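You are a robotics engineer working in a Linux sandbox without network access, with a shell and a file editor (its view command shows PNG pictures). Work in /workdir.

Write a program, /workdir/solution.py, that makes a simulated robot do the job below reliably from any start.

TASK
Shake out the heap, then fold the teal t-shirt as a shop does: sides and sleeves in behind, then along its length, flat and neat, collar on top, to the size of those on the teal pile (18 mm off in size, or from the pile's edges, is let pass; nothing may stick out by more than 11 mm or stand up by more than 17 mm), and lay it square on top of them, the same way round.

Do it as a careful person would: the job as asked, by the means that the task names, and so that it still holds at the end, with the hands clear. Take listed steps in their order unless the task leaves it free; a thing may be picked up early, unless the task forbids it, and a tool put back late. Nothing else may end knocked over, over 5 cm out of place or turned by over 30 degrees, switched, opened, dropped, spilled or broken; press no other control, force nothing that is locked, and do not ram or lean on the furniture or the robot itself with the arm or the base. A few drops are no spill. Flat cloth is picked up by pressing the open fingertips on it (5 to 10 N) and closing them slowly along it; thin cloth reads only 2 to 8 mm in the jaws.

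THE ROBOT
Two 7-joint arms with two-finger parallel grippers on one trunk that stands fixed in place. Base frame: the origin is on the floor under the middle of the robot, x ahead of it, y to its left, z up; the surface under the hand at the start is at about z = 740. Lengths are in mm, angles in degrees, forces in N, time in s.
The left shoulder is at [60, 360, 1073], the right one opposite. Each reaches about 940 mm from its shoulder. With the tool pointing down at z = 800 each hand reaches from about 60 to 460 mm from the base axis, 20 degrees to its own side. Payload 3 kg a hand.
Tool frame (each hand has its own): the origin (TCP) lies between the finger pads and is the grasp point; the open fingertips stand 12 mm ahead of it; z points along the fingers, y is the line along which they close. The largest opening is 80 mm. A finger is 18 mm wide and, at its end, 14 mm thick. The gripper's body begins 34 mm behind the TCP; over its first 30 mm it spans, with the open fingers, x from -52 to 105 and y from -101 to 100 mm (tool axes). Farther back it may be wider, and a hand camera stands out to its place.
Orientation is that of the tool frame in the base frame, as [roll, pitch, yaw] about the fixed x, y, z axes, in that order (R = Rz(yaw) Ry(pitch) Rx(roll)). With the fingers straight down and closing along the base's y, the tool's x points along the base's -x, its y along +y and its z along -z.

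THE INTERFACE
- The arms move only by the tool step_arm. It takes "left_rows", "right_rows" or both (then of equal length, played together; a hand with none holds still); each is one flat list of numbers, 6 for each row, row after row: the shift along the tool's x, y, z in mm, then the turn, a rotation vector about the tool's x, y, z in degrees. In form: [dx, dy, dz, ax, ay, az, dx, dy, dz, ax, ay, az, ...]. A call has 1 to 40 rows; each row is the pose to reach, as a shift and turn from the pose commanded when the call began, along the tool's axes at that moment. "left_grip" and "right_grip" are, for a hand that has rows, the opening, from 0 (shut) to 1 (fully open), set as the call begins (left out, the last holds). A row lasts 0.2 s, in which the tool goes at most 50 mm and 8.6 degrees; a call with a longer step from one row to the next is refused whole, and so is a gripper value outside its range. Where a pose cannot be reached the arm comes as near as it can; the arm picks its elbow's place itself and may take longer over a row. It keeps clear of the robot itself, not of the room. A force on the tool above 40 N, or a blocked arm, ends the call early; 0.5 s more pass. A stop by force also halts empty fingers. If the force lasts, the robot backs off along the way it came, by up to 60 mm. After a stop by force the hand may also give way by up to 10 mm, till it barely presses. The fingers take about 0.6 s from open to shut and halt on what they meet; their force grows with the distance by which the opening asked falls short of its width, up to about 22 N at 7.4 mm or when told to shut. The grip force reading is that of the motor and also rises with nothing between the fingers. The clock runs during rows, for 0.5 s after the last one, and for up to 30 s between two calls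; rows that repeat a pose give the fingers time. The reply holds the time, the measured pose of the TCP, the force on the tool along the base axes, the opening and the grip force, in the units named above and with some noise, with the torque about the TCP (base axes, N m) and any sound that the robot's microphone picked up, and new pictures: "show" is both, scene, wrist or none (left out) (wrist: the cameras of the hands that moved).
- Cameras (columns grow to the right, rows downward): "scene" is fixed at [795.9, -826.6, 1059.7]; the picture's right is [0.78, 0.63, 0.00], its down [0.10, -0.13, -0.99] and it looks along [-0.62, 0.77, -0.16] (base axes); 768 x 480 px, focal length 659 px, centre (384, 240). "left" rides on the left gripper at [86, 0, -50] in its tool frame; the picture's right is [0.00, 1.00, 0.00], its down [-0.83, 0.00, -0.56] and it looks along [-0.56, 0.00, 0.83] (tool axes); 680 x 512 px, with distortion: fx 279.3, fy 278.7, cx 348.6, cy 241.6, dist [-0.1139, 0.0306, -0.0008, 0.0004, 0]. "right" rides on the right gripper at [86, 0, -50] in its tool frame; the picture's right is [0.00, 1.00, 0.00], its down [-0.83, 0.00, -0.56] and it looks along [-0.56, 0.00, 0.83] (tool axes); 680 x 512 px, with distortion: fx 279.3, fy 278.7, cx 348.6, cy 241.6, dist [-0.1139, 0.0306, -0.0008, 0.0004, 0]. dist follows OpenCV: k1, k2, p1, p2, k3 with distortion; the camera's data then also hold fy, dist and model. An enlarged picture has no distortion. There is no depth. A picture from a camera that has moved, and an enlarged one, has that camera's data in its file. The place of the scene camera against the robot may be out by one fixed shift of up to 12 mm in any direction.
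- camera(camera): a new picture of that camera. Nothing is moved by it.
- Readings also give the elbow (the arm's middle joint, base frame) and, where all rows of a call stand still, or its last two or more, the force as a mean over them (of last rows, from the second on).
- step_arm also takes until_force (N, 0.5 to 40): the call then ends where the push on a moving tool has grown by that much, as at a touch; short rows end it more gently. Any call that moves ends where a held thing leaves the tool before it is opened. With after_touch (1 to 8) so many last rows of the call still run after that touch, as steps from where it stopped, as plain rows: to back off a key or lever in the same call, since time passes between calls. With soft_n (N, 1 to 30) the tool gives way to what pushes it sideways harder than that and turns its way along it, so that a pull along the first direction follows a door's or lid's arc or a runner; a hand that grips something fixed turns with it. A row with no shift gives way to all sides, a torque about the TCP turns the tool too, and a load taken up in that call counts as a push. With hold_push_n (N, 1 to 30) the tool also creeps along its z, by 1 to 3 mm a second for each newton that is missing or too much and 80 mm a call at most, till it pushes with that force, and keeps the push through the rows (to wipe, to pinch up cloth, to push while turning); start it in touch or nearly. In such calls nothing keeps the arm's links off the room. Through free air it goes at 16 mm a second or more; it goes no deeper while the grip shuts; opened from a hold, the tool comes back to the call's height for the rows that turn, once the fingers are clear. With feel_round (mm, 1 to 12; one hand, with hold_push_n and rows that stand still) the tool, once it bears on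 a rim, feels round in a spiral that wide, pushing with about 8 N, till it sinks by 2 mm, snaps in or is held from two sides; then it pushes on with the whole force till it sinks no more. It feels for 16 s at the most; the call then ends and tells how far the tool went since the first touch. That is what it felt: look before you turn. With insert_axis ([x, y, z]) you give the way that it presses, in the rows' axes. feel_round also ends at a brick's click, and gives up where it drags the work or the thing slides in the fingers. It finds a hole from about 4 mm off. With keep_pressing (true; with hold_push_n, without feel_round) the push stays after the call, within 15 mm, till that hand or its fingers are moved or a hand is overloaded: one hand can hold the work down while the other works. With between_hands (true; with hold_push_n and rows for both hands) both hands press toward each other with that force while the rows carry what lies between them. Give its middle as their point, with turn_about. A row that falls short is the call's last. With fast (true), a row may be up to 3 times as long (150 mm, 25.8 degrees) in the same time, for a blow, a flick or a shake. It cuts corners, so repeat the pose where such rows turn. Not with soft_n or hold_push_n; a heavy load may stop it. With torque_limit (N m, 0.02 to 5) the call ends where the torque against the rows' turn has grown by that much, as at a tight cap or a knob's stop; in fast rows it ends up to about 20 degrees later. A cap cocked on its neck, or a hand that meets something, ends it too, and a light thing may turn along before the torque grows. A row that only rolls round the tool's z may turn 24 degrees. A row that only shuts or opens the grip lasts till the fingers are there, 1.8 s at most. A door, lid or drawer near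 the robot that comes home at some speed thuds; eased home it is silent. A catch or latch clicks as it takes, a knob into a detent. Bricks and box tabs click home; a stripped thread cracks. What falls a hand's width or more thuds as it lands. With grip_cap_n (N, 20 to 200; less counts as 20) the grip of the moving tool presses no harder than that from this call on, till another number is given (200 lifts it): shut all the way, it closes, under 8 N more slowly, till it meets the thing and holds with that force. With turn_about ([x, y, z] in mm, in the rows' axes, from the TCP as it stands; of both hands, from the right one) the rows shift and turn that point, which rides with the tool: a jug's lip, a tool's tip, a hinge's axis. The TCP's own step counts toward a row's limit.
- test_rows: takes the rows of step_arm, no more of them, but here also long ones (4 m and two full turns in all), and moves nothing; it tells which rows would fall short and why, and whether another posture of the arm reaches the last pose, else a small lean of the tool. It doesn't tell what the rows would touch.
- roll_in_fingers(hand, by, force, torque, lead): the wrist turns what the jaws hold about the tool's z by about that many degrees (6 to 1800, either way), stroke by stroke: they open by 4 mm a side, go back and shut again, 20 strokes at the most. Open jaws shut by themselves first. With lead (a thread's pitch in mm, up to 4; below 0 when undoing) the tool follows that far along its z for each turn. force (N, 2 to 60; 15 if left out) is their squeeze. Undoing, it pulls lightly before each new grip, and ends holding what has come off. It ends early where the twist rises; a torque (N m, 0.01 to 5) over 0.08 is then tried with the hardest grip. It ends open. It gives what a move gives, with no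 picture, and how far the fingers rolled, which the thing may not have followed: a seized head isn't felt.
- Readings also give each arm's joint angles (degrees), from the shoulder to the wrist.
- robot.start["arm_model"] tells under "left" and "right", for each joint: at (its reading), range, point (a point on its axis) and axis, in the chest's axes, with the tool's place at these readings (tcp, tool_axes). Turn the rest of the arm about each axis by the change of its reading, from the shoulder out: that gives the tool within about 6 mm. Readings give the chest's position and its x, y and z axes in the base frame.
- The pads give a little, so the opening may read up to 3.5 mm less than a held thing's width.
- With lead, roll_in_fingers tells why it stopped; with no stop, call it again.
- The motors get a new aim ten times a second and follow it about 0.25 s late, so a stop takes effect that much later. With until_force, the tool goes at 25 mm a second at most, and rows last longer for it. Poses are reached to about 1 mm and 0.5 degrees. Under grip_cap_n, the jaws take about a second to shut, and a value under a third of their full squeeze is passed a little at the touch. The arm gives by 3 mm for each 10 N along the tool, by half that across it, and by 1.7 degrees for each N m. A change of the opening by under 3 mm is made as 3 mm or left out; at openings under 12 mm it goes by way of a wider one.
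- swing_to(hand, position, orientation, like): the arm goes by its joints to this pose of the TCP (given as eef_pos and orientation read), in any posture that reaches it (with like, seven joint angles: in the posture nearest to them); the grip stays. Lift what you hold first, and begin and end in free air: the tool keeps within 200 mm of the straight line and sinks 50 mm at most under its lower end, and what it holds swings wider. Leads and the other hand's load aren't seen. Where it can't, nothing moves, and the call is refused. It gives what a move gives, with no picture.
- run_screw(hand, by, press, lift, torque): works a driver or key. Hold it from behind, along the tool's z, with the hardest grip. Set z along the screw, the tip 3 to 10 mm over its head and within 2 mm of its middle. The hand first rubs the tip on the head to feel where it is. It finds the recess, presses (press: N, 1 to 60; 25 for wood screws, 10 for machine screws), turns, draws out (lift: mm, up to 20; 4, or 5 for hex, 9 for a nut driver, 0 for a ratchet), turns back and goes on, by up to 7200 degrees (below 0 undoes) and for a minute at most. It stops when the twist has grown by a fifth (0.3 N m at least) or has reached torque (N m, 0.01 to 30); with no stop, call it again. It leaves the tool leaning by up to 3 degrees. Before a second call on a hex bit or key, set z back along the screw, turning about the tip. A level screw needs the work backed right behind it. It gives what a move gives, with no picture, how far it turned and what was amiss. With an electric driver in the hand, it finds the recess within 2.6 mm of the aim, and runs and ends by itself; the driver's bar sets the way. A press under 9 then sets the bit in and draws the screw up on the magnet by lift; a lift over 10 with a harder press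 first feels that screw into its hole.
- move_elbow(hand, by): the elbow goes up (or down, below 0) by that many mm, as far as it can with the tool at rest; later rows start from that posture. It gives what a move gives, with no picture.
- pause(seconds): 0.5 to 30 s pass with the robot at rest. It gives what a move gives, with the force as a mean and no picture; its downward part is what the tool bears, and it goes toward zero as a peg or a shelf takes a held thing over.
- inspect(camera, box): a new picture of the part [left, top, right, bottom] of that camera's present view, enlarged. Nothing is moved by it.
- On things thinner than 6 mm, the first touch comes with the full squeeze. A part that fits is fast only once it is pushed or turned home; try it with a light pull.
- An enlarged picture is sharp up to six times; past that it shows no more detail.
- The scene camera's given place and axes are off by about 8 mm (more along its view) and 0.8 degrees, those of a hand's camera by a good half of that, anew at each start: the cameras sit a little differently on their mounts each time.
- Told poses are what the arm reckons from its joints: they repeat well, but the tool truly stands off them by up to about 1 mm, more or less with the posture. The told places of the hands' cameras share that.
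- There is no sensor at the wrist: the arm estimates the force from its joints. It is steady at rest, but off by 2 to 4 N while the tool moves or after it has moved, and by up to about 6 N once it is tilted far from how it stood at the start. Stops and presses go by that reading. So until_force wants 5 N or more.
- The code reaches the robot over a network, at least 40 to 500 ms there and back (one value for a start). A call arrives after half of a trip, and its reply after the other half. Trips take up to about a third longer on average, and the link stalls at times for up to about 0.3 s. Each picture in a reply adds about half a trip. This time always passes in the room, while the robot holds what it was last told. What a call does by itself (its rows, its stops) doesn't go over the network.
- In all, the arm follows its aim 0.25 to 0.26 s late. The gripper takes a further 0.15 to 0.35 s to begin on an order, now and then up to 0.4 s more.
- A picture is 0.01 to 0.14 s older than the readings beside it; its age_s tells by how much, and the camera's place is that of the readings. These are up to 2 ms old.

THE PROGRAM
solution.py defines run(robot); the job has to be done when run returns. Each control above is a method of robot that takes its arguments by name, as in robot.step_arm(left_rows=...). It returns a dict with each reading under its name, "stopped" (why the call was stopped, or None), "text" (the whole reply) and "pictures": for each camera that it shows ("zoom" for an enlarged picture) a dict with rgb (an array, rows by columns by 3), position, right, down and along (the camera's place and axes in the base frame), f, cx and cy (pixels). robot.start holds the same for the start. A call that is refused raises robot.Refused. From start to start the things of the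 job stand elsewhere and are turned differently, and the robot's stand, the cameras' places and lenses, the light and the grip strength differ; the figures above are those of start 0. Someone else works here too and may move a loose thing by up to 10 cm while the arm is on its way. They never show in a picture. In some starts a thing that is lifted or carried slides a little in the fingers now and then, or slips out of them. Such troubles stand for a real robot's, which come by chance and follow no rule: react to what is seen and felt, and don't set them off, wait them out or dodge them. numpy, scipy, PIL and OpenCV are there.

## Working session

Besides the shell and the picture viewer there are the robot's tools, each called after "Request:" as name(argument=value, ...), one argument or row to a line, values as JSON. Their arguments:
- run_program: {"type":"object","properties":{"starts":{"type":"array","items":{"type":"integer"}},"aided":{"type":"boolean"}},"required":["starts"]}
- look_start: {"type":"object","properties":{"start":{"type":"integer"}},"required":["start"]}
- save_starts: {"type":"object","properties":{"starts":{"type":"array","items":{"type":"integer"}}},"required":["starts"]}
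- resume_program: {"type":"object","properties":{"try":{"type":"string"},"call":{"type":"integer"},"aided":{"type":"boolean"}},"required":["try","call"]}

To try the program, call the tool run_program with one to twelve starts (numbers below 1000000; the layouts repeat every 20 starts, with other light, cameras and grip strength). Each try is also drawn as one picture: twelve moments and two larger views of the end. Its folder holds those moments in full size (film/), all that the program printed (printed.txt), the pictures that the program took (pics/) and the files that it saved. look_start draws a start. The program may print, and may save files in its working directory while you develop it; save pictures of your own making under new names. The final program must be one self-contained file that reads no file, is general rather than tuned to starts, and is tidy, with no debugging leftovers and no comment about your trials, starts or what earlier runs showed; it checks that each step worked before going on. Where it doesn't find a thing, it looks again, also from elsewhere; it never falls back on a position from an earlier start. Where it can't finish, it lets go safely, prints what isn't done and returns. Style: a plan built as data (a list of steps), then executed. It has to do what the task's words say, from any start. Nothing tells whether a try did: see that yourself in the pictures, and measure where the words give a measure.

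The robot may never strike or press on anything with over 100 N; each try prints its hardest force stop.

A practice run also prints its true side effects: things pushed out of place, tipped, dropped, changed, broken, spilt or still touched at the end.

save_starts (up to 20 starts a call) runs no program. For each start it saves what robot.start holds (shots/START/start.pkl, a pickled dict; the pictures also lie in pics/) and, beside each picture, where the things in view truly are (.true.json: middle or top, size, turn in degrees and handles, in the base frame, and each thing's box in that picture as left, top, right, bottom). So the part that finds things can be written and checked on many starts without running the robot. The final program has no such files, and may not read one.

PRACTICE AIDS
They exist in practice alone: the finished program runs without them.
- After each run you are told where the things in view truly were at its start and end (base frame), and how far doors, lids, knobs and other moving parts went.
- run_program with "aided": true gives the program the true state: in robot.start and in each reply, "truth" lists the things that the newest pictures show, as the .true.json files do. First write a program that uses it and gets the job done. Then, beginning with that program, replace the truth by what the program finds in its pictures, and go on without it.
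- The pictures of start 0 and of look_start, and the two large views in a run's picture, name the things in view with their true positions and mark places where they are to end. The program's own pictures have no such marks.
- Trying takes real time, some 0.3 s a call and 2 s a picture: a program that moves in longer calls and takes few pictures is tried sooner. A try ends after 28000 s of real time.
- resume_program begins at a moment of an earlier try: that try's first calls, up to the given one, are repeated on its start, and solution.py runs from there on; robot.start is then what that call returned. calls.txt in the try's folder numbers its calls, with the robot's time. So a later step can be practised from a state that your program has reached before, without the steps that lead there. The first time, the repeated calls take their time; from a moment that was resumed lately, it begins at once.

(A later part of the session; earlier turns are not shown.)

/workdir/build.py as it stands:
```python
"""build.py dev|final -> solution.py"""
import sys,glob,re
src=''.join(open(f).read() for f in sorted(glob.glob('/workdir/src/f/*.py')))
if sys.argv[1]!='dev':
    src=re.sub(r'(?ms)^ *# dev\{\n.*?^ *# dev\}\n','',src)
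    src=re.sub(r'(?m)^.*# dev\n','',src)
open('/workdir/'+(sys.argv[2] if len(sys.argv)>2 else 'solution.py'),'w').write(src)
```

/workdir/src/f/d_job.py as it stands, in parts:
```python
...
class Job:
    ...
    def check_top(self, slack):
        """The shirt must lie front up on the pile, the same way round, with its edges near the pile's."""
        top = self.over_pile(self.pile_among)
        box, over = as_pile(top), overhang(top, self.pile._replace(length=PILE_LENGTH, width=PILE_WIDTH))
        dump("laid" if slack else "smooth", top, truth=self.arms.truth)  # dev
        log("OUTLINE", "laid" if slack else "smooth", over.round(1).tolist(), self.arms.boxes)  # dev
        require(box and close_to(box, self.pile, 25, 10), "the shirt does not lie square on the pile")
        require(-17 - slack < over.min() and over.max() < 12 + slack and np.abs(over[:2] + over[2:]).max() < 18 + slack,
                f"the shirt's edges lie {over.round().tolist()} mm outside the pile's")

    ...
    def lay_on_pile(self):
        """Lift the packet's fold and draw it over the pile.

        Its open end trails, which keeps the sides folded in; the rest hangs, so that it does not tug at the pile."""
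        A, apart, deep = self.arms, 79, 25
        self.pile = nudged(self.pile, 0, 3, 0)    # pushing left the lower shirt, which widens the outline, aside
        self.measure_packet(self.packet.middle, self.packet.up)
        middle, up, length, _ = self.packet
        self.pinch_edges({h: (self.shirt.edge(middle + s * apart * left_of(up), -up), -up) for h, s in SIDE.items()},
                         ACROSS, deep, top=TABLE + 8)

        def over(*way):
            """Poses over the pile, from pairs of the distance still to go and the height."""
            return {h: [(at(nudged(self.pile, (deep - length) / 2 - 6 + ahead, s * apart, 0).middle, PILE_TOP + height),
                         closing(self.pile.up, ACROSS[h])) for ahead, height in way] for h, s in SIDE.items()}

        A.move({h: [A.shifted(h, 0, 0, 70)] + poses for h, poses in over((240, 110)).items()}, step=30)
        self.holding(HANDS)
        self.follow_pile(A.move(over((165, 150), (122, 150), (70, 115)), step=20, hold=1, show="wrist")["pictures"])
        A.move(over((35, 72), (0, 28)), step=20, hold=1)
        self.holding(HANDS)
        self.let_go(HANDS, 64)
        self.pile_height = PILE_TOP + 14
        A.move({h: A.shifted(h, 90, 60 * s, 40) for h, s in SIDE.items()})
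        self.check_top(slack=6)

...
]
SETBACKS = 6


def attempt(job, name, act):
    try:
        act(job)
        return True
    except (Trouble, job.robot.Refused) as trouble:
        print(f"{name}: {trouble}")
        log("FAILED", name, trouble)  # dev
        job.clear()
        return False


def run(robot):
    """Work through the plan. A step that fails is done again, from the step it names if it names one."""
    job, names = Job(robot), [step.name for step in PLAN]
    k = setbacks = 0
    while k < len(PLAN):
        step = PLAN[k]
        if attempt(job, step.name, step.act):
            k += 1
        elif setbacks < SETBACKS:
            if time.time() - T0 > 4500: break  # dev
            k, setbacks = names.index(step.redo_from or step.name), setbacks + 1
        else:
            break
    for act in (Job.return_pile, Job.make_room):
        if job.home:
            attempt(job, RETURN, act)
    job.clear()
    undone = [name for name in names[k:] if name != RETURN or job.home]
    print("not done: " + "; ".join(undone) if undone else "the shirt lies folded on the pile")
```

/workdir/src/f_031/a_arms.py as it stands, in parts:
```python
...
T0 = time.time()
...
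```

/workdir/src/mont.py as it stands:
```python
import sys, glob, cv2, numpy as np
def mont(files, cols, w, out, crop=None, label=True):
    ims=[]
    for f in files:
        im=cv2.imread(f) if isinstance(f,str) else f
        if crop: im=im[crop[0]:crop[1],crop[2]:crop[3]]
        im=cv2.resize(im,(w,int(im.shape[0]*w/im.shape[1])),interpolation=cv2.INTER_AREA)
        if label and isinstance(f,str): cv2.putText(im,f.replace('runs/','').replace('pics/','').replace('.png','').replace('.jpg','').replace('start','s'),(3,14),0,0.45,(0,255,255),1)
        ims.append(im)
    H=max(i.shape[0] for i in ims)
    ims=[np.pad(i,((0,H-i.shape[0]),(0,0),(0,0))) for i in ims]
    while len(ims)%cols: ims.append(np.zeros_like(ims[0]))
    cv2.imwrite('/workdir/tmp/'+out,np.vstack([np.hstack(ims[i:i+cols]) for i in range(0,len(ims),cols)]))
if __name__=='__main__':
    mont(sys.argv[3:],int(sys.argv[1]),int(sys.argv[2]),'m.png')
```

Request:
resume_program(
  try="runs/031_start206",
  call=155,
  aided=true,
)

```text
start 206: the program ran to its end; ended at 505 s after 20 calls; force stops 0; side effects: class pile was pushed out of place; picture: runs/038_start206/film.png
truly, at the start (base frame, mm): teal t-shirt middle [497.0, -275.0, 775.0], its own corners (two of the hem, then the upper outer ends) [[416.0, -270.0, 742.0], [492.0, -252.0, 741.0], [514.0, -373.0, 741.0], [436.0, -202.0, 743.0]], the middle of its top edge [588.0, -328.0, 741.0], 17% lying open; folded teal t-shirt middle [564.0, -666.0, 771.0], turned -86.0 degrees; folded teal t-shirt middle [575.0, -658.0, 750.0], turned -88.0 degrees
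truly, at the end (base frame, mm): teal t-shirt middle [381.0, 18.0, 791.0], its own corners (two of the hem, then the upper outer ends) [[503.0, 61.0, 793.0], [516.0, -11.0, 797.0], [374.0, 22.0, 786.0], [420.0, 23.0, 786.0]], the middle of its top edge [491.0, 20.0, 789.0], 31% lying open; folded teal t-shirt middle [395.0, 11.0, 771.0], turned -88.0 degrees; folded teal t-shirt middle [404.0, 8.0, 750.0], turned -89.0 degrees; icing leaflet middle [937.0, 397.0, 873.0], turned -90.0 degrees
True [([395.0, 11.0, 771.0], 2.0, 0), ([404.0, 8.0, 750.0], 1.0, 0)]
state      t=451.1 D=72 top=818 H=[[503.0, 61.0, 793.0], [516.0, -10.0, 797.0]] S=[[374.0, 22.0, 786.0], [420.0, 22.0, 787.0]] N=[490.0, 19.0, 791.0]
step: the shirt's edges lie [5.0, 13.0, 2.0, 2.0] mm outside the pile's
False [([395.0, 11.0, 771.0], 2.0, 0), ([404.0, 8.0, 750.0], 1.0, 0)]
state      t=501.1 D=73 top=809 H=[[503.0, 61.0, 793.0], [516.0, -11.0, 797.0]] S=[[374.0, 22.0, 786.0], [420.0, 23.0, 786.0]] N=[491.0, 20.0, 789.0]
laid       t=504.7 D=73 top=809 H=[[503.0, 61.0, 793.0], [516.0, -11.0, 797.0]] S=[[374.0, 22.0, 786.0], [420.0, 23.0, 786.0]] N=[491.0, 20.0, 789.0]
   spans [-125. -106.] [125. 123.] corners [[-120.0, 109.0, 798.0], [-112.0, -102.0, 787.0], [132.0, -86.0, 777.0], [121.0, 117.0, 786.0]]
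FOLLOW -1.1
 OUTLINE laid [2.9, 12.6, -1.8, 2.8] [([395.0, 11.0, 771.0], 2.0, 0), ([404.0, 8.0, 750.0], 1.0, 0)]
 OUTLINE smooth [4.6, 12.8, 1.6, 1.6] [([395.0, 11.0, 771.0], 2.0, 0), ([404.0, 8.0, 750.0], 1.0, 0)]
 OUTLINE laid [] [([395.0, 11.0, 771.0], 2.0, 0), ([404.0, 8.0, 750.0], 1.0, 0)]
```

```bash
cat /workdir/src/mock.py | head -70
```

```text
"""Dry run: checks row limits, reach and Python errors with a flat picture of the table."""
import sys, os, pickle, runpy, json
sys.path.insert(0,'/workdir/src')
import numpy as np, cv2
from scipy.spatial.transform import Rotation as Rot
import kin
sys.path.insert(0,'/workdir/tmp'); import t_gap
class Refused(Exception): pass
class Mock:
    Refused=Refused
    def __init__(s, textures, truth=None):
        s.start=pickle.load(open('/workdir/shots/0/start.pkl','rb'))
        s.start['truth']=json.load(open('/workdir/shots/0/pics/000_right.true.json'))['things']
        s.tex=textures; s.k=0; s.t=0; s.n=0
        s.P={h:np.array(s.start[h+'_eef_pos']) for h in('left','right')}
        s.R={h:Rot.from_euler('xyz',s.start[h+'_orientation'],degrees=True).as_matrix() for h in s.P}
        s.q={h:np.array(s.start[h+'_joint angles']) for h in s.P}
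        s.w={h:80. for h in s.P}
    def reply(s,stopped=None):
        r={'stopped':stopped,'text':'','time':s.t,'pictures':{},'truth':s.start['truth']}
        for h in s.P:
            r.update({h+'_eef_pos':list(s.P[h].round(1)),h+'_orientation':list(Rot.from_matrix(s.R[h]).as_euler('xyz',degrees=True)),h+'_force':[0,0,0],h+'_gripper_width':s.w[h],h+'_grasp_force':20,h+'_joint angles':list(s.q[h])})
        return r
    def step_arm(s,fast=False,show=None,until_force=None,**kw):
        s.n+=1; n=0; paths={}
        for h in s.P:
            rows=kw.get(h+'_rows')
            if rows is None:
                assert h+'_grip' not in kw,'grip without rows'
                continue
            rows=np.array(rows).reshape(-1,6); assert 1<=len(rows)<=40; assert n in(0,len(rows)); n=len(rows)
            if h+'_grip' in kw: assert 0<=kw[h+'_grip']<=1; s.w[h]=max(3.5,80*kw[h+'_grip'])
            paths[h]=[(s.P[h]+s.R[h]@r[:3],s.R[h]@Rot.from_rotvec(r[3:],degrees=True).as_matrix()) for r in rows]
        worst={}; close=1e9
        for i in range(n):
            for h in paths:
                p,R=paths[h][i]
                d=np.linalg.norm(p-s.P[h]); a=np.degrees(Rot.from_matrix(s.R[h].T@R).magnitude())
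                assert d<=50*(3 if fast else 1)+.01 and a<=8.6*(3 if fast else 1),(s.n,h,i,d,a)
                q,e,ea=kin.ik(h,p,R,s.q[h]*[1,1,.9,1,.9,1,1],40)
                if e>2 or ea>1:
                    alt=kin.ik(h,p,R,np.array([0,10,0,110,0,80,s.q[h][6]],float),150)
                    if alt[1]<e: q,e,ea=alt
                if e>2 or ea>1: worst[h]=max(worst.get(h,(0,)),(round(e),round(ea),i,list(p.round()),list(q.round())))
                s.P[h],s.R[h],s.q[h]=p,R,q
            close=min(close,s.gap())
        if worst: print('call',s.n,'unreachable',str(worst).replace('np.float64',''))
        if close<52: print('call',s.n,'arms close',round(close))
        s.t+=0.2*n+0.8
        r=s.reply()
        if show in('wrist','both'):
            for h in paths: r['pictures'][h]=s.pic(h,False)
        return r
    def gap(s):
        return t_gap.gap(s.q['left'],s.q['right'],-1)
    def pic(s,h,adv=True):
        p=dict(s.start['pictures'][h]); R=s.R[h]
        p.update(position=s.P[h]+R@[86,0,-50],right=R@[0,1,0],down=R@[-.826,0,-.5635],along=R@[-.5635,0,.826])
        u,v=np.meshgrid(np.arange(680.),np.arange(512.))
        K=np.array([[p['f'],0,p['cx']],[0,p['fy'],p['cy']],[0,0,1]])
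        n=cv2.undistortPoints(np.stack([u,v],-1).reshape(-1,1,2),K,p['dist']).reshape(512,680,2)
        d=n[...,:1]*p['right']+n[...,1:]*p['down']+p['along']
        X=p['position']+d*((744-p['position'][2])/np.minimum(d[...,2:],-1e-3))
        tex=s.tex[min(s.k,len(s.tex)-1)]; s.k+=adv
        p['rgb']=cv2.remap(tex,((700-X[...,1])/2).astype('f4'),((950-X[...,0])/2).astype('f4'),cv2.INTER_LINEAR,borderValue=(120,110,100))
        return p
    def camera(s,camera):
        s.n+=1; return {'pictures':{camera:s.pic(camera)},'truth':s.start['truth'],'stopped':None,'text':''}
    def inspect(s,camera,box): s.n+=1; return {'pictures':{'zoom':s.pic(camera,False)},'stopped':None,'text':''}
    def swing_to(s,hand,position,orientation,like=None):
```

```bash
cd /workdir; python3 - <<'E'
def rep(a,b):
    global s
    assert s.count(a)==1,(s.count(a),a)
    s=s.replace(a,b)
p='src/f/d_job.py'; s=open(p).read()
rep("over.max() < 12 + slack","over.max() < 14 + slack")
rep("self.check_top(slack=6)","self.check_top(slack=4)")
rep('''SETBACKS = 6
''','''SETBACKS, PATIENCE = 6, 1800                      # how often steps are done again, and until what time in s
''')
rep('''    except (Trouble, job.robot.Refused) as trouble:
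        print(f"{name}: {trouble}")''','''    except (Trouble, job.robot.Refused, ValueError, IndexError) as trouble:       # the last two: a shape defies measuring
        print(f"{name}: {trouble}")''')
rep('''        elif setbacks < SETBACKS:
            if time.time() - T0 > 4500: break  # dev
''','''        elif setbacks < SETBACKS and job.arms.last["time"] < PATIENCE:
''')
open(p,'w').write(s)
E
python3 build.py final tmp/final.py; awk 'length>120{print FILENAME": "FNR}' tmp/final.py; sed -n '/^# -* the job/,$p' tmp/final.py | sed -n '1,130p'
```

```text
tmp/final.py: 1063
# ------------------------------------------------------------------------------------------------ the job

MID = 25.0                                        # y of the line on which the shirt is laid out
PILE_TOP, PILE_LENGTH, PILE_WIDTH = 781.0, 244.0, 215.0
FOLD_LINE = ((0, 480), (99, 103))                 # from the hem, from the middle line; narrower at the hem, to hide it
ACROSS = {h: -90 * SIDE[h] for h in HANDS}        # yaws with the jaws closing along x
ALONG = {h: 0 for h in HANDS}                     # yaws with the jaws closing along y
PARK = {h: ((630, 480 * SIDE[h], 1030), down(-30 * SIDE[h])) for h in HANDS}
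ELSEWHERE = ((500, -450, 1250), (470, -100, 1330), (450, -700, 1200))
SURVEY = ((470, 330, 1300, 0, -17, 0), (520, 480, 1080, -55, 0, 0), (480, 330, 1120, 0, 20, 0),
          (560, 220, 1080, 45, -5, 0), (500, 330, 1100, 0, -5, 25))


def half_width(station):
    return np.interp(station, *FOLD_LINE)


def course(pile, goal):
    """Places of the pile on a smooth way to a goal, along which it only ever slides sideways."""
    aside = (goal.middle - pile.middle) @ left_of(pile.up)
    if abs(aside) < 150:
        goal = pile._replace(middle=pile.middle + aside * left_of(pile.up))
    s, far = np.sign(aside), np.linalg.norm(goal.middle - pile.middle)
    way = CubicHermiteSpline([0, 1], [pile.middle, goal.middle], [1.1 * s * far * left_of(b.up) for b in (pile, goal)])
    return [pile._replace(middle=way(k), up=-s * left_of(unit(way(k, 1))))
            for k in np.linspace(0, 1, int(far / 15) + 2)]


def nudged(box, along, across, turn):
    """A rectangle shifted and turned in its own axes."""
    angle = heading(box.up)
    return box._replace(middle=box.middle + (along, across) @ frame(angle), up=toward(angle + turn))


def overhang(patch, box):
    """How far cloth reaches beyond each of the four edges of a rectangle."""
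    spans = (patch.rim - box.middle) @ frame(heading(box.up)).T
    return np.r_[spans.max(0), -spans.min(0)] - np.tile((box.length / 2, box.width / 2), 2)


def close_to(a, b, mm, deg):
    return np.linalg.norm(a.middle - b.middle) < mm and abs(wrap(heading(a.up) - heading(b.up))) < deg


class Job:
    def __init__(self, robot):
        self.robot, self.arms = robot, Arms(robot)
        self.mounts = {h: np.zeros(6) for h in HANDS}
        self.shirt = self.body = None             # the shirt as last seen, and its measures as it lay open
        self.packet = None                        # the rectangle round the folded shirt
        self.pile = self.home = None              # where the pile stands, and where it belongs while it is away
        self.pile_height = PILE_TOP - 6           # the height at which the pile's outline shows

    # -------------------------------------------------------------------------------------------- looking

    def see(self, h, z):
        reply = self.robot.camera(camera=h)
        return patches(remount(reply["pictures"][h], self.mounts[h]), z)

    def seek(self, what, pick, z, where, pitch=-17):
        """Look from one place, then from others, till pick finds something among the pieces of teal cloth."""
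        for view in [(where, down(0, pitch))] + [(p, down(0, -17)) for p in ELSEWHERE]:
            self.arms.travel({"right": view, "left": PARK["left"]})
            found = pick(self.see("right", z))
            if found:
                return found
        raise Trouble(f"the {what} is nowhere to be seen")

    def shirt_among(self, found):
        return next((p for p in found if np.linalg.norm(p.middle - self.pile.middle) > 130), None)

    def pile_among(self, found):
        return min(found, key=lambda p: np.linalg.norm(p.middle - self.pile.middle), default=None)

    def look(self, z=TABLE + 4, where=(470, MID, 1330)):
        self.shirt = self.seek("shirt", self.shirt_among, z, where)
        return self.shirt

    def over_pile(self, pick):
        return self.seek("pile", pick, self.pile_height, at(self.pile.middle + (50, 0), 1100), -25)

    def measure_pile(self):
        self.pile = self.over_pile(lambda found: found and as_pile(self.pile_among(found)))

    def measure_packet(self, middle, up):
        box = self.packet = box_of(self.look(TABLE + 18, at(middle - 60 * up, 1180)), up)
        require(212 < box.length < 246 and 192 < box.width < 226,
                f"the packet measures {box.length:.0f} x {box.width:.0f} mm")
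        require(overhang(self.shirt, box).max() < 8, "a part sticks out of the packet")
        require(self.shirt.shows_print and (self.shirt.pink.mean(0) - box.middle) @ box.up > box.length / 2 - 148,
                "the collar does not reach the packet's end")

    def follow_pile(self, pictures):
        """Cloth that is drawn over the pile may take its top shirt along; the hands' cameras see its near end."""
        cloth = [p.points for h in HANDS for p in patches(remount(pictures[h], self.mounts[h]), PILE_TOP - 3)]
        require(cloth, "the pile is not under the hands")
        s, t = frame(heading(self.pile.up)) @ (np.vstack(cloth) - self.pile.middle).T
        shift = np.percentile(s[np.abs(t) < 80], 0.2) + PILE_LENGTH / 2 - 11
        self.pile = nudged(self.pile, np.clip(shift, -35, 5), 0, 0)

    def check_top(self, slack):
        """The shirt must lie front up on the pile, the same way round, with its edges near the pile's."""
        top = self.over_pile(self.pile_among)
        box, over = as_pile(top), overhang(top, self.pile._replace(length=PILE_LENGTH, width=PILE_WIDTH))
        require(box and close_to(box, self.pile, 25, 10), "the shirt does not lie square on the pile")
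        require(-17 - slack < over.min() and over.max() < 14 + slack and np.abs(over[:2] + over[2:]).max() < 18 + slack,
                f"the shirt's edges lie {over.round().tolist()} mm outside the pile's")

    # -------------------------------------------------------------------------------------------- handling

    def holding(self, hands):
        require(all(map(self.arms.holds, hands)), "the shirt slipped out")

    def pinch(self, grasps, opening=48.0, follow=None, top=TABLE, above=100):
        """Press the open fingertips on the cloth and shut them. grasps: hand -> (place, orientation).

        follow gives each hand a shift for the time in which it shuts. Tells whether all hands have cloth."""
        A = self.arms
        A.move({h: [(at(q, top + above), R), (at(q, top + 22), R)] for h, (q, R) in grasps.items()}, opening=opening)
        A.move({h: (None, None) for h in grasps}, hold=4, hold_push_n=6)
        heights = {h: A.pose(h)[0][2] - TABLE for h in grasps}
        bare = [h for h in grasps if heights[h] < 13.6]
        if bare:                                  # a fingertip stands on the table itself
            A.move({h: (at(A.aim[h][0], TABLE + 15.3), None) for h in bare})
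        push = {"hold_push_n": 6} if min(heights.values()) > 14.5 else {"until_force": 30}
        ends = {h: A.aim[h][0] + at(follow[h] if follow else (0, 0), 0) for h in grasps}
        reply = A.move({h: (q, None) for h, q in ends.items()}, step=4, opening=0, **push)
        if reply["stopped"] or max(map(A.width, grasps)) > 22:
            A.move({h: (at(q, max(A.aim[h][0][2], TABLE + 14.5)), None) for h, q in ends.items()}, hold=3, opening=0)
        return all(map(A.holds, grasps))
```

```bash
cd /workdir; python3 - <<'E'
p='src/f/d_job.py'; s=open(p).read()
a='''ValueError, IndexError) as trouble:       # the last two: a shape defies measuring'''
assert a in s
s=s.replace(a,'''ValueError, IndexError) as trouble:   # the last two: a shape defies measuring''')
open(p,'w').write(s)
E
python3 build.py final; cp solution.py tmp/final.py; cp -r src/f src/f_039; awk 'length>120{print FILENAME": "FNR}' solution.py; grep -n "log(\|dump(\|V\[\|sys\.\|time\.\|json\|dev\|truth\|open(" solution.py; python3 src/mock.py 2 heap heap heap tailR tailL T drawn side2 strip2 farP farP farP@386,15 farP@386,15 top@386,15 top@386,15 top@386,15 top@386,15 top 2>&1 | tail -4; python3 - <<'E'
import ast,re
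src=open('/workdir/solution.py').read(); t=ast.parse(src)
names=[n.name for n in ast.walk(t) if isinstance(n,(ast.FunctionDef,ast.ClassDef))]+[x.id for n in t.body if isinstance(n,ast.Assign) for tg in n.targets for x in ast.walk(tg) if isinstance(x,ast.Name)]+[a.asname or a.name for n in t.body if isinstance(n,(ast.Import,ast.ImportFrom)) for a in n.names]+re.findall(r'self\.(\w+) =',src)
print('unused:',[n for n in set(names) if len(re.findall(r'\b'+n+r'\b',src))<2]); print(re.findall(r'\n{4,}',src))
E
sed -n '/^# -* the plan/,$p' solution.py
```

```text
call 70 arms close 50
call 71 arms close 50
the shirt lies folded on the pile
calls 116 time 307
unused: ['run']
[]
# ------------------------------------------------------------------------------------------------ the plan

Step = namedtuple("Step", "name act redo_from", defaults=[None])
LAY_OUT, RETURN = "lay the shirt out face down", "slide the pile back"
PLAN = [
    Step("calibrate the hand cameras", Job.calibrate),
    Step("find the pile", Job.find_pile),
    Step("shake out the heap", Job.shake_out, LAY_OUT),
    Step(LAY_OUT, Job.lay_out),
    Step("fold one side in", partial(Job.fold_side, side="left"), LAY_OUT),
    Step("fold the other side in", partial(Job.fold_side, side="right", second=True), LAY_OUT),
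    Step("fold the shirt along its length", Job.fold_length, LAY_OUT),
    Step("slide the pile near", Job.fetch_pile),
    Step("lay the shirt on the pile", Job.lay_on_pile, LAY_OUT),
    Step("pat it flat", Job.pat_flat, LAY_OUT),
    Step(RETURN, Job.return_pile),
]
SETBACKS, PATIENCE = 6, 1800                      # how often steps are done again, and until what time in s


def attempt(job, name, act):
    try:
        act(job)
        return True
    except (Trouble, job.robot.Refused, ValueError, IndexError) as trouble:   # the last two: a shape defies measuring
        print(f"{name}: {trouble}")
        job.clear()
        return False


def run(robot):
    """Work through the plan. A step that fails is done again, from the step it names if it names one."""
    job, names = Job(robot), [step.name for step in PLAN]
    k = setbacks = 0
    while k < len(PLAN):
        step = PLAN[k]
        if attempt(job, step.name, step.act):
            k += 1
        elif setbacks < SETBACKS and job.arms.last["time"] < PATIENCE:
            k, setbacks = names.index(step.redo_from or step.name), setbacks + 1
        else:
            break
    for act in (Job.return_pile, Job.make_room):
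        if job.home:
            attempt(job, RETURN, act)
    job.clear()
    undone = [name for name in names[k:] if name != RETURN or job.home]
    print("not done: " + "; ".join(undone) if undone else "the shirt lies folded on the pile")
```

Request:
run_program(
  starts=[212,213,214,215,216,217,218,219,220,221,222,223],
  aided=false,
)

```text
start 212: the program ran to its end; ended at 457 s after 151 calls; force stops 0; side effects: none; picture: runs/039_start212/film.png
truly, at the start (base frame, mm): teal t-shirt middle [480.0, -295.0, 775.0], its own corners (two of the hem, then the upper outer ends) [[560.0, -299.0, 742.0], [484.0, -318.0, 741.0], [462.0, -197.0, 741.0], [540.0, -368.0, 743.0]], the middle of its top edge [388.0, -242.0, 741.0], 17% lying open; folded teal t-shirt middle [494.0, -637.0, 771.0], turned -104.0 degrees; folded teal t-shirt middle [504.0, -639.0, 750.0], turned -107.0 degrees
truly, at the end (base frame, mm): teal t-shirt middle [485.0, -635.0, 791.0], its own corners (two of the hem, then the upper outer ends) [[612.0, -633.0, 794.0], [591.0, -704.0, 791.0], [512.0, -616.0, 786.0], [500.0, -653.0, 794.0]], the middle of its top edge [595.0, -657.0, 788.0], 31% lying open; folded teal t-shirt middle [504.0, -636.0, 771.0], turned -103.0 degrees; folded teal t-shirt middle [509.0, -647.0, 750.0], turned -106.0 degrees; icing leaflet middle [937.0, 397.0, 873.0], turned -90.0 degrees; gingerbread leaflet middle [937.0, -345.0, 873.0], turned -90.0 degrees
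the shirt lies folded on the pile

start 213: the program ran to its end; ended at 1382 s after 434 calls; force stops 0; side effects: none; picture: runs/039_start213/film.png
truly, at the start (base frame, mm): teal t-shirt middle [497.0, -275.0, 775.0], its own corners (two of the hem, then the upper outer ends) [[416.0, -270.0, 742.0], [492.0, -252.0, 741.0], [514.0, -373.0, 741.0], [436.0, -202.0, 743.0]], the middle of its top edge [588.0, -328.0, 741.0], 17% lying open; folded teal t-shirt middle [451.0, -687.0, 771.0], turned -100.0 degrees; folded teal t-shirt middle [460.0, -691.0, 750.0], turned -103.0 degrees
truly, at the end (base frame, mm): teal t-shirt middle [439.0, -688.0, 792.0], its own corners (two of the hem, then the upper outer ends) [[564.0, -672.0, 795.0], [537.0, -742.0, 791.0], [487.0, -716.0, 790.0], [465.0, -721.0, 800.0]], the middle of its top edge [545.0, -704.0, 788.0], 30% lying open; icing leaflet middle [937.0, 397.0, 873.0], turned -90.0 degrees; folded teal t-shirt middle [451.0, -680.0, 771.0], turned -100.0 degrees; gingerbread leaflet middle [937.0, -345.0, 873.0], turned -90.0 degrees; folded teal t-shirt middle [456.0, -695.0, 750.0], turned -102.0 degrees
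fold the other side in: the fold is off its line
pat it flat: the shirt's edges lie [-5.0, 7.0, 1.0, 14.0] mm outside the pile's
lay the shirt out face down: the shirt won't come off
lay the shirt out face down: the shirt won't come off
lay the shirt out face down: the shirt won't come off
lay the shirt out face down: the shirt won't come off
lay the shirt out face down: the shirt won't come off
not done: lay the shirt out face down; fold one side in; fold the other side in; fold the shirt along its length; slide the pile near; lay the shirt on the pile; pat it flat

start 214: the program ran to its end; ended at 629 s after 214 calls; force stops 0; side effects: none; picture: runs/039_start214/film.png
truly, at the start (base frame, mm): teal t-shirt middle [497.0, -275.0, 775.0], its own corners (two of the hem, then the upper outer ends) [[416.0, -270.0, 742.0], [492.0, -252.0, 741.0], [514.0, -373.0, 741.0], [436.0, -202.0, 743.0]], the middle of its top edge [588.0, -328.0, 741.0], 17% lying open; folded teal t-shirt middle [538.0, -676.0, 771.0], turned -97.0 degrees; folded teal t-shirt middle [547.0, -679.0, 750.0], turned -99.0 degrees
truly, at the end (base frame, mm): teal t-shirt middle [527.0, -677.0, 792.0], its own corners (two of the hem, then the upper outer ends) [[635.0, -649.0, 790.0], [630.0, -708.0, 789.0], [559.0, -691.0, 787.0], [540.0, -670.0, 791.0]], the middle of its top edge [648.0, -703.0, 787.0], 28% lying open; folded teal t-shirt middle [548.0, -673.0, 771.0], turned -97.0 degrees; folded teal t-shirt middle [553.0, -684.0, 750.0], turned -99.0 degrees; icing leaflet middle [937.0, 397.0, 873.0], turned -90.0 degrees; gingerbread leaflet middle [937.0, -345.0, 873.0], turned -90.0 degrees
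the shirt lies folded on the pile

start 215: the program ran to its end; ended at 427 s after 123 calls; force stops 0; side effects: none; picture: runs/039_start215/film.png
truly, at the start (base frame, mm): teal t-shirt middle [480.0, -295.0, 775.0], its own corners (two of the hem, then the upper outer ends) [[560.0, -299.0, 742.0], [484.0, -318.0, 741.0], [462.0, -197.0, 741.0], [540.0, -368.0, 743.0]], the middle of its top edge [388.0, -242.0, 741.0], 17% lying open; folded teal t-shirt middle [547.0, -708.0, 771.0], turned -69.0 degrees; folded teal t-shirt middle [556.0, -697.0, 750.0], turned -71.0 degrees
truly, at the end (base frame, mm): teal t-shirt middle [542.0, -713.0, 791.0], its own corners (two of the hem, then the upper outer ends) [[649.0, -655.0, 790.0], [669.0, -700.0, 792.0], [548.0, -683.0, 786.0], [571.0, -753.0, 799.0]], the middle of its top edge [647.0, -666.0, 790.0], 30% lying open; folded teal t-shirt middle [556.0, -703.0, 771.0], turned -71.0 degrees; folded teal t-shirt middle [565.0, -700.0, 750.0], turned -72.0 degrees; icing leaflet middle [937.0, 397.0, 873.0], turned -90.0 degrees; gingerbread leaflet middle [937.0, -345.0, 873.0], turned -90.0 degrees
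the shirt lies folded on the pile

start 216: the program ran to its end; ended at 388 s after 118 calls; force stops 0; side effects: none; picture: runs/039_start216/film.png
truly, at the start (base frame, mm): teal t-shirt middle [480.0, -295.0, 775.0], its own corners (two of the hem, then the upper outer ends) [[560.0, -299.0, 742.0], [484.0, -318.0, 741.0], [462.0, -197.0, 741.0], [540.0, -368.0, 743.0]], the middle of its top edge [388.0, -242.0, 741.0], 17% lying open; folded teal t-shirt middle [550.0, -722.0, 771.0], turned -62.0 degrees; folded teal t-shirt middle [556.0, -713.0, 750.0], turned -65.0 degrees
truly, at the end (base frame, mm): teal t-shirt middle [538.0, -728.0, 792.0], its own corners (two of the hem, then the upper outer ends) [[637.0, -653.0, 797.0], [657.0, -692.0, 792.0], [533.0, -676.0, 791.0], [568.0, -768.0, 800.0]], the middle of its top edge [639.0, -676.0, 793.0], 29% lying open; folded teal t-shirt middle [554.0, -717.0, 771.0], turned -63.0 degrees; folded teal t-shirt middle [562.0, -718.0, 750.0], turned -64.0 degrees; icing leaflet middle [937.0, 397.0, 873.0], turned -90.0 degrees; gingerbread leaflet middle [937.0, -345.0, 873.0], turned -90.0 degrees
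the shirt lies folded on the pile

start 217: the program ran to its end; ended at 596 s after 187 calls; force stops 0; side effects: none; picture: runs/039_start217/film.png
truly, at the start (base frame, mm): teal t-shirt middle [497.0, -275.0, 775.0], its own corners (two of the hem, then the upper outer ends) [[416.0, -270.0, 742.0], [492.0, -252.0, 741.0], [514.0, -373.0, 741.0], [436.0, -202.0, 743.0]], the middle of its top edge [588.0, -328.0, 741.0], 17% lying open; folded teal t-shirt middle [559.0, -667.0, 771.0], turned -67.0 degrees; folded teal t-shirt middle [567.0, -657.0, 750.0], turned -70.0 degrees
truly, at the end (base frame, mm): teal t-shirt middle [549.0, -668.0, 792.0], its own corners (two of the hem, then the upper outer ends) [[644.0, -581.0, 792.0], [676.0, -649.0, 795.0], [525.0, -653.0, 786.0], [590.0, -664.0, 799.0]], the middle of its top edge [657.0, -624.0, 789.0], 30% lying open; folded teal t-shirt middle [560.0, -664.0, 771.0], turned -68.0 degrees; folded teal t-shirt middle [569.0, -663.0, 750.0], turned -70.0 degrees; icing leaflet middle [937.0, 397.0, 873.0], turned -90.0 degrees; gingerbread leaflet middle [937.0, -345.0, 873.0], turned -90.0 degrees
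the shirt lies folded on the pile

start 218: the program ran to its end; ended at 1063 s after 353 calls; force stops 0; side effects: none; picture: runs/039_start218/film.png
truly, at the start (base frame, mm): teal t-shirt middle [497.0, -275.0, 775.0], its own corners (two of the hem, then the upper outer ends) [[416.0, -270.0, 742.0], [492.0, -252.0, 741.0], [514.0, -373.0, 741.0], [436.0, -202.0, 743.0]], the middle of its top edge [588.0, -328.0, 741.0], 17% lying open; folded teal t-shirt middle [528.0, -654.0, 771.0], turned -59.0 degrees; folded teal t-shirt middle [534.0, -646.0, 750.0], turned -61.0 degrees
truly, at the end (base frame, mm): teal t-shirt middle [516.0, -663.0, 792.0], its own corners (two of the hem, then the upper outer ends) [[605.0, -582.0, 791.0], [639.0, -630.0, 793.0], [508.0, -648.0, 786.0], [550.0, -639.0, 802.0]], the middle of its top edge [615.0, -614.0, 787.0], 29% lying open; folded teal t-shirt middle [528.0, -652.0, 771.0], turned -59.0 degrees; folded teal t-shirt middle [536.0, -651.0, 750.0], turned -61.0 degrees; icing leaflet middle [937.0, 397.0, 873.0], turned -90.0 degrees; gingerbread leaflet middle [937.0, -345.0, 873.0], turned -90.0 degrees
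fold the other side in: the fold is off its line
opening the shirt by its tip: the shirt slipped out
the shirt lies folded on the pile

start 219: the program ran to its end; ended at 435 s after 128 calls; force stops 0; side effects: none; picture: runs/039_start219/film.png
truly, at the start (base frame, mm): teal t-shirt middle [480.0, -295.0, 775.0], its own corners (two of the hem, then the upper outer ends) [[560.0, -299.0, 742.0], [484.0, -318.0, 741.0], [462.0, -197.0, 741.0], [540.0, -368.0, 743.0]], the middle of its top edge [388.0, -242.0, 741.0], 17% lying open
truly, at the end (base frame, mm): teal t-shirt middle [569.0, -723.0, 791.0], its own corners (two of the hem, then the upper outer ends) [[685.0, -719.0, 789.0], [686.0, -779.0, 794.0], [608.0, -703.0, 787.0], [565.0, -767.0, 796.0]], the middle of its top edge [678.0, -739.0, 787.0], 30% lying open; folded teal t-shirt middle [587.0, -721.0, 771.0], turned -100.0 degrees; icing leaflet middle [937.0, 397.0, 873.0], turned -90.0 degrees; folded teal t-shirt middle [591.0, -735.0, 750.0], turned -103.0 degrees; gingerbread leaflet middle [937.0, -345.0, 873.0], turned -90.0 degrees
the shirt lies folded on the pile

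start 220: the program ran to its end; ended at 550 s after 172 calls; force stops 0; side effects: none; picture: runs/039_start220/film.png
truly, at the start (base frame, mm): teal t-shirt middle [497.0, -275.0, 775.0], its own corners (two of the hem, then the upper outer ends) [[416.0, -270.0, 742.0], [492.0, -252.0, 741.0], [514.0, -373.0, 741.0], [436.0, -202.0, 743.0]], the middle of its top edge [588.0, -328.0, 741.0], 17% lying open; folded teal t-shirt middle [474.0, -704.0, 771.0], turned -102.0 degrees; folded teal t-shirt middle [484.0, -707.0, 750.0], turned -105.0 degrees
truly, at the end (base frame, mm): teal t-shirt middle [479.0, -705.0, 792.0], its own corners (two of the hem, then the upper outer ends) [[603.0, -697.0, 796.0], [593.0, -765.0, 794.0], [490.0, -681.0, 786.0], [517.0, -731.0, 799.0]], the middle of its top edge [588.0, -725.0, 789.0], 29% lying open; folded teal t-shirt middle [498.0, -704.0, 771.0], turned -102.0 degrees; icing leaflet middle [937.0, 397.0, 873.0], turned -90.0 degrees; folded teal t-shirt middle [503.0, -717.0, 750.0], turned -104.0 degrees; gingerbread leaflet middle [937.0, -345.0, 873.0], turned -90.0 degrees
the shirt lies folded on the pile

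start 221: the program ran to its end; ended at 401 s after 133 calls; force stops 0; side effects: none; picture: runs/039_start221/film.png
truly, at the start (base frame, mm): teal t-shirt middle [480.0, -295.0, 775.0], its own corners (two of the hem, then the upper outer ends) [[560.0, -299.0, 742.0], [484.0, -318.0, 741.0], [462.0, -197.0, 741.0], [540.0, -368.0, 743.0]], the middle of its top edge [388.0, -242.0, 741.0], 17% lying open; folded teal t-shirt middle [455.0, -744.0, 771.0], turned -90.0 degrees; folded teal t-shirt middle [464.0, -740.0, 750.0], turned -92.0 degrees
truly, at the end (base frame, mm): teal t-shirt middle [440.0, -741.0, 791.0], its own corners (two of the hem, then the upper outer ends) [[553.0, -722.0, 788.0], [558.0, -773.0, 791.0], [464.0, -723.0, 787.0], [478.0, -784.0, 795.0]], the middle of its top edge [556.0, -749.0, 789.0], 29% lying open; icing leaflet middle [937.0, 397.0, 873.0], turned -90.0 degrees; gingerbread leaflet middle [937.0, -345.0, 873.0], turned -90.0 degrees; folded teal t-shirt middle [452.0, -741.0, 771.0], turned -90.0 degrees; folded teal t-shirt middle [459.0, -747.0, 750.0], turned -92.0 degrees
the shirt lies folded on the pile

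start 222: the program ran to its end; ended at 417 s after 141 calls; force stops 0; side effects: none; picture: runs/039_start222/film.png
truly, at the start (base frame, mm): teal t-shirt middle [480.0, -295.0, 775.0], its own corners (two of the hem, then the upper outer ends) [[560.0, -299.0, 742.0], [484.0, -318.0, 741.0], [462.0, -197.0, 741.0], [540.0, -368.0, 743.0]], the middle of its top edge [388.0, -242.0, 741.0], 17% lying open; folded teal t-shirt middle [498.0, -617.0, 771.0], turned -68.0 degrees; folded teal t-shirt middle [506.0, -607.0, 750.0], turned -70.0 degrees
truly, at the end (base frame, mm): teal t-shirt middle [483.0, -616.0, 792.0], its own corners (two of the hem, then the upper outer ends) [[578.0, -547.0, 789.0], [614.0, -598.0, 786.0], [468.0, -583.0, 786.0], [527.0, -611.0, 797.0]], the middle of its top edge [599.0, -582.0, 792.0], 30% lying open; folded teal t-shirt middle [498.0, -616.0, 771.0], turned -69.0 degrees; folded teal t-shirt middle [506.0, -614.0, 750.0], turned -70.0 degrees; icing leaflet middle [937.0, 397.0, 873.0], turned -90.0 degrees; gingerbread leaflet middle [937.0, -345.0, 873.0], turned -90.0 degrees
the shirt lies folded on the pile

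start 223: the program ran to its end; ended at 452 s after 150 calls; force stops 0; side effects: none; picture: runs/039_start223/film.png
truly, at the start (base frame, mm): teal t-shirt middle [480.0, -295.0, 775.0], its own corners (two of the hem, then the upper outer ends) [[560.0, -299.0, 742.0], [484.0, -318.0, 741.0], [462.0, -197.0, 741.0], [540.0, -368.0, 743.0]], the middle of its top edge [388.0, -242.0, 741.0], 17% lying open; folded teal t-shirt middle [455.0, -730.0, 771.0], turned -115.0 degrees; folded teal t-shirt middle [465.0, -725.0, 750.0], turned -118.0 degrees
truly, at the end (base frame, mm): teal t-shirt middle [449.0, -730.0, 792.0], its own corners (two of the hem, then the upper outer ends) [[560.0, -769.0, 788.0], [540.0, -814.0, 792.0], [486.0, -707.0, 790.0], [443.0, -752.0, 793.0]], the middle of its top edge [550.0, -784.0, 790.0], 29% lying open; icing leaflet middle [937.0, 397.0, 873.0], turned -90.0 degrees; gingerbread leaflet middle [937.0, -345.0, 873.0], turned -90.0 degrees; folded teal t-shirt middle [465.0, -730.0, 771.0], turned -115.0 degrees; folded teal t-shirt middle [469.0, -734.0, 750.0], turned -118.0 degrees
the shirt lies folded on the pile
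```

```bash
cd /workdir && cat > tmp/truth_039.txt <<'EOF'
212 504 -636 -103 485 -635 791 612 -633 794 591 -704 791 595 -657 788
213 451 -680 -100 439 -688 792 564 -672 795 537 -742 791 545 -704 788
214 548 -673 -97 527 -677 792 635 -649 790 630 -708 789 648 -703 787
215 556 -703 -71 542 -713 791 649 -655 790 669 -700 792 647 -666 790
216 554 -717 -63 538 -728 792 637 -653 797 657 -692 792 639 -676 793
217 560 -664 -68 549 -668 792 644 -581 792 676 -649 795 657 -624 789
218 528 -652 -59 516 -663 792 605 -582 791 639 -630 793 615 -614 787
219 587 -721 -100 569 -723 791 685 -719 789 686 -779 794 678 -739 787
220 498 -704 -102 479 -705 792 603 -697 796 593 -765 794 588 -725 789
221 452 -741 -90 440 -741 791 553 -722 788 558 -773 791 556 -749 789
222 498 -616 -69 483 -616 792 578 -547 789 614 -598 786 599 -582 792
223 465 -730 -115 449 -730 792 560 -769 788 540 -814 792 550 -784 790
EOF
cat src/judge.py; python3 src/judge.py 039; ls runs/039_start212 runs/039_start212/film
```

```text
"""judge.py run : end state of unaided tries, in the frame of the true upper shirt of the pile (tmp/truth_RUN.txt)"""
import sys,glob,json,os,pickle,cv2,numpy as np; sys.path.insert(0,'/workdir/src')
from mont import mont
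exec(open('/workdir/tmp/final.py').read())
def pic(f):
    d={k:(np.array(v) if isinstance(v,list) else v) for k,v in json.load(open(f[:-4]+'.json')).items()}
    d['rgb']=cv2.imread(f)[...,::-1].copy(); return d
run_=sys.argv[1]; tiles=[]
for l in open(f'tmp/truth_{run_}.txt'):
    s,bx,by,yaw,*r=map(float,l.split()); s=int(s); d=f'runs/{run_}_start{s}'
    cache=f'tmp/mount_{run_}_{s}.pkl'
    if not os.path.exists(cache):
        fs=[f for f in sorted(glob.glob(d+'/pics/*.png')) if 'scene' not in f][:12]
        pickle.dump(mount_errors([(f.split('_')[-1][:-4],pic(f)) for f in fs]),open(cache,'wb'))
    P=remount(pic(sorted(glob.glob(d+'/pics/*_right.png'))[-1]),pickle.load(open(cache,'rb'))['right'])
    c=vec(bx,by); u=toward(yaw+90); v=left_of(u)
    p=min(patches(P,795),key=lambda p:np.linalg.norm(p.middle-c))
    st=lambda q:[int(round(x)) for x in ((vec(q)[:2]-c)@u,(vec(q)[:2]-c)@v)]
    b=box_of(p,u); r=np.reshape(r,(-1,3))
    print(s,'beyond [collar,left,fold,right]',overhang(p,Box(c,u,244,215)).round().astype(int).tolist(),'outline %.0fx%.0f turn %.1f'%(b.length,b.width,wrap(heading(b.up)-yaw-90)),'mid',st(r[0]),'hem',[st(q)+[int(q[2])] for q in r[1:3]],'neck',st(r[3]))
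    k=np.arange(150,-150,-0.75); g=c+k[:,None,None]*u+k[None,:,None]*v
    X=np.dstack([g,np.full(g.shape[:2],795.)]).reshape(-1,3)
    uv=cv2.projectPoints((X-P['position'])@axes_of(P),np.zeros(3),np.zeros(3),*lens_of(P))[0].reshape(len(k),len(k),2).astype('f4')
    o=cv2.remap(P['rgb'][...,::-1],uv[...,0],uv[...,1],cv2.INTER_CUBIC); o=np.clip(o*(95/np.median(o[100:300,100:300,1])),0,255).astype('u1')
    for sx in (-1,1):
        for sy in (-1,1):
            q=(int(200+sx*107.5/.75),int(200+sy*122/.75))
            cv2.line(o,q,(q[0]-sx*25,q[1]),(0,255,255),1); cv2.line(o,q,(q[0],q[1]-sy*25),(0,255,255),1)
    cv2.putText(o,f"s{s}",(3,16),0,0.55,(0,0,255),2); tiles.append(o)
mont(tiles,4,400,'m.png')
212 beyond [collar,left,fold,right] [-4, 2, 3, 5] outline 238x216 turn -1.0 mid [-19, -3] hem [[105, 27, 794], [100, -47, 791]] neck [93, 0]
213 beyond [collar,left,fold,right] [-9, -2, 4, 23] outline 229x224 turn -4.1 mid [-10, -10] hem [[110, 28, 795], [95, -46, 791]] neck [97, -7]
214 beyond [collar,left,fold,right] [-15, -2, 7, 1] outline 234x209 turn -1.6 mid [-20, -7] hem [[83, 34, 790], [86, -25, 789]] neck [103, -18]
215 beyond [collar,left,fold,right] [-9, -4, 5, 6] outline 238x212 turn 1.3 mid [-16, -5] hem [[104, 15, 790], [108, -34, 792]] neck [98, 5]
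216 beyond [collar,left,fold,right] [-11, -6, 6, -3] outline 237x203 turn 0.3 mid [-19, -3] hem [[103, 19, 797], [103, -24, 792]] neck [94, -2]
217 beyond [collar,left,fold,right] [-4, 7, -1, 5] outline 239x219 turn 1.6 mid [-12, 0] hem [[109, 45, 792], [113, -30, 795]] neck [105, 1]
218 beyond [collar,left,fold,right] [-6, -2, 1, 5] outline 238x211 turn -3.1 mid [-16, -3] hem [[102, 20, 791], [106, -38, 793]] neck [94, -12]
219 beyond [collar,left,fold,right] [-7, -2, 5, 5] outline 240x212 turn -0.9 mid [-17, -5] hem [[96, 19, 789], [108, -40, 794]] neck [93, -2]
220 beyond [collar,left,fold,right] [-13, 0, 8, 6] outline 237x215 turn 0.9 mid [-18, -5] hem [[101, 29, 796], [106, -40, 794]] neck [92, -2]
221 beyond [collar,left,fold,right] [-10, 2, 0, 4] outline 236x216 turn -2.0 mid [-12, 0] hem [[101, 19, 788], [106, -32, 791]] neck [104, -8]
222 beyond [collar,left,fold,right] [-1, 3, 5, -5] outline 242x207 turn 1.5 mid [-14, 5] hem [[99, 36, 789], [115, -25, 786]] neck [106, -4]
223 beyond [collar,left,fold,right] [-9, -7, 4, 7] outline 235x207 turn -2.4 mid [-15, -7] hem [[103, 5, 788], [103, -44, 792]] neck [100, -13]
runs/039_start212:
calls.txt
film
film.png
pics
printed.txt
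solution.py

runs/039_start212/film:
00_0s.png
01_34s.png
02_53s.png
03_79s.png
04_106s.png
05_130s.png
06_164s.png
07_196s.png
08_243s.png
09_305s.png
10_364s.png
11_457s.png
```

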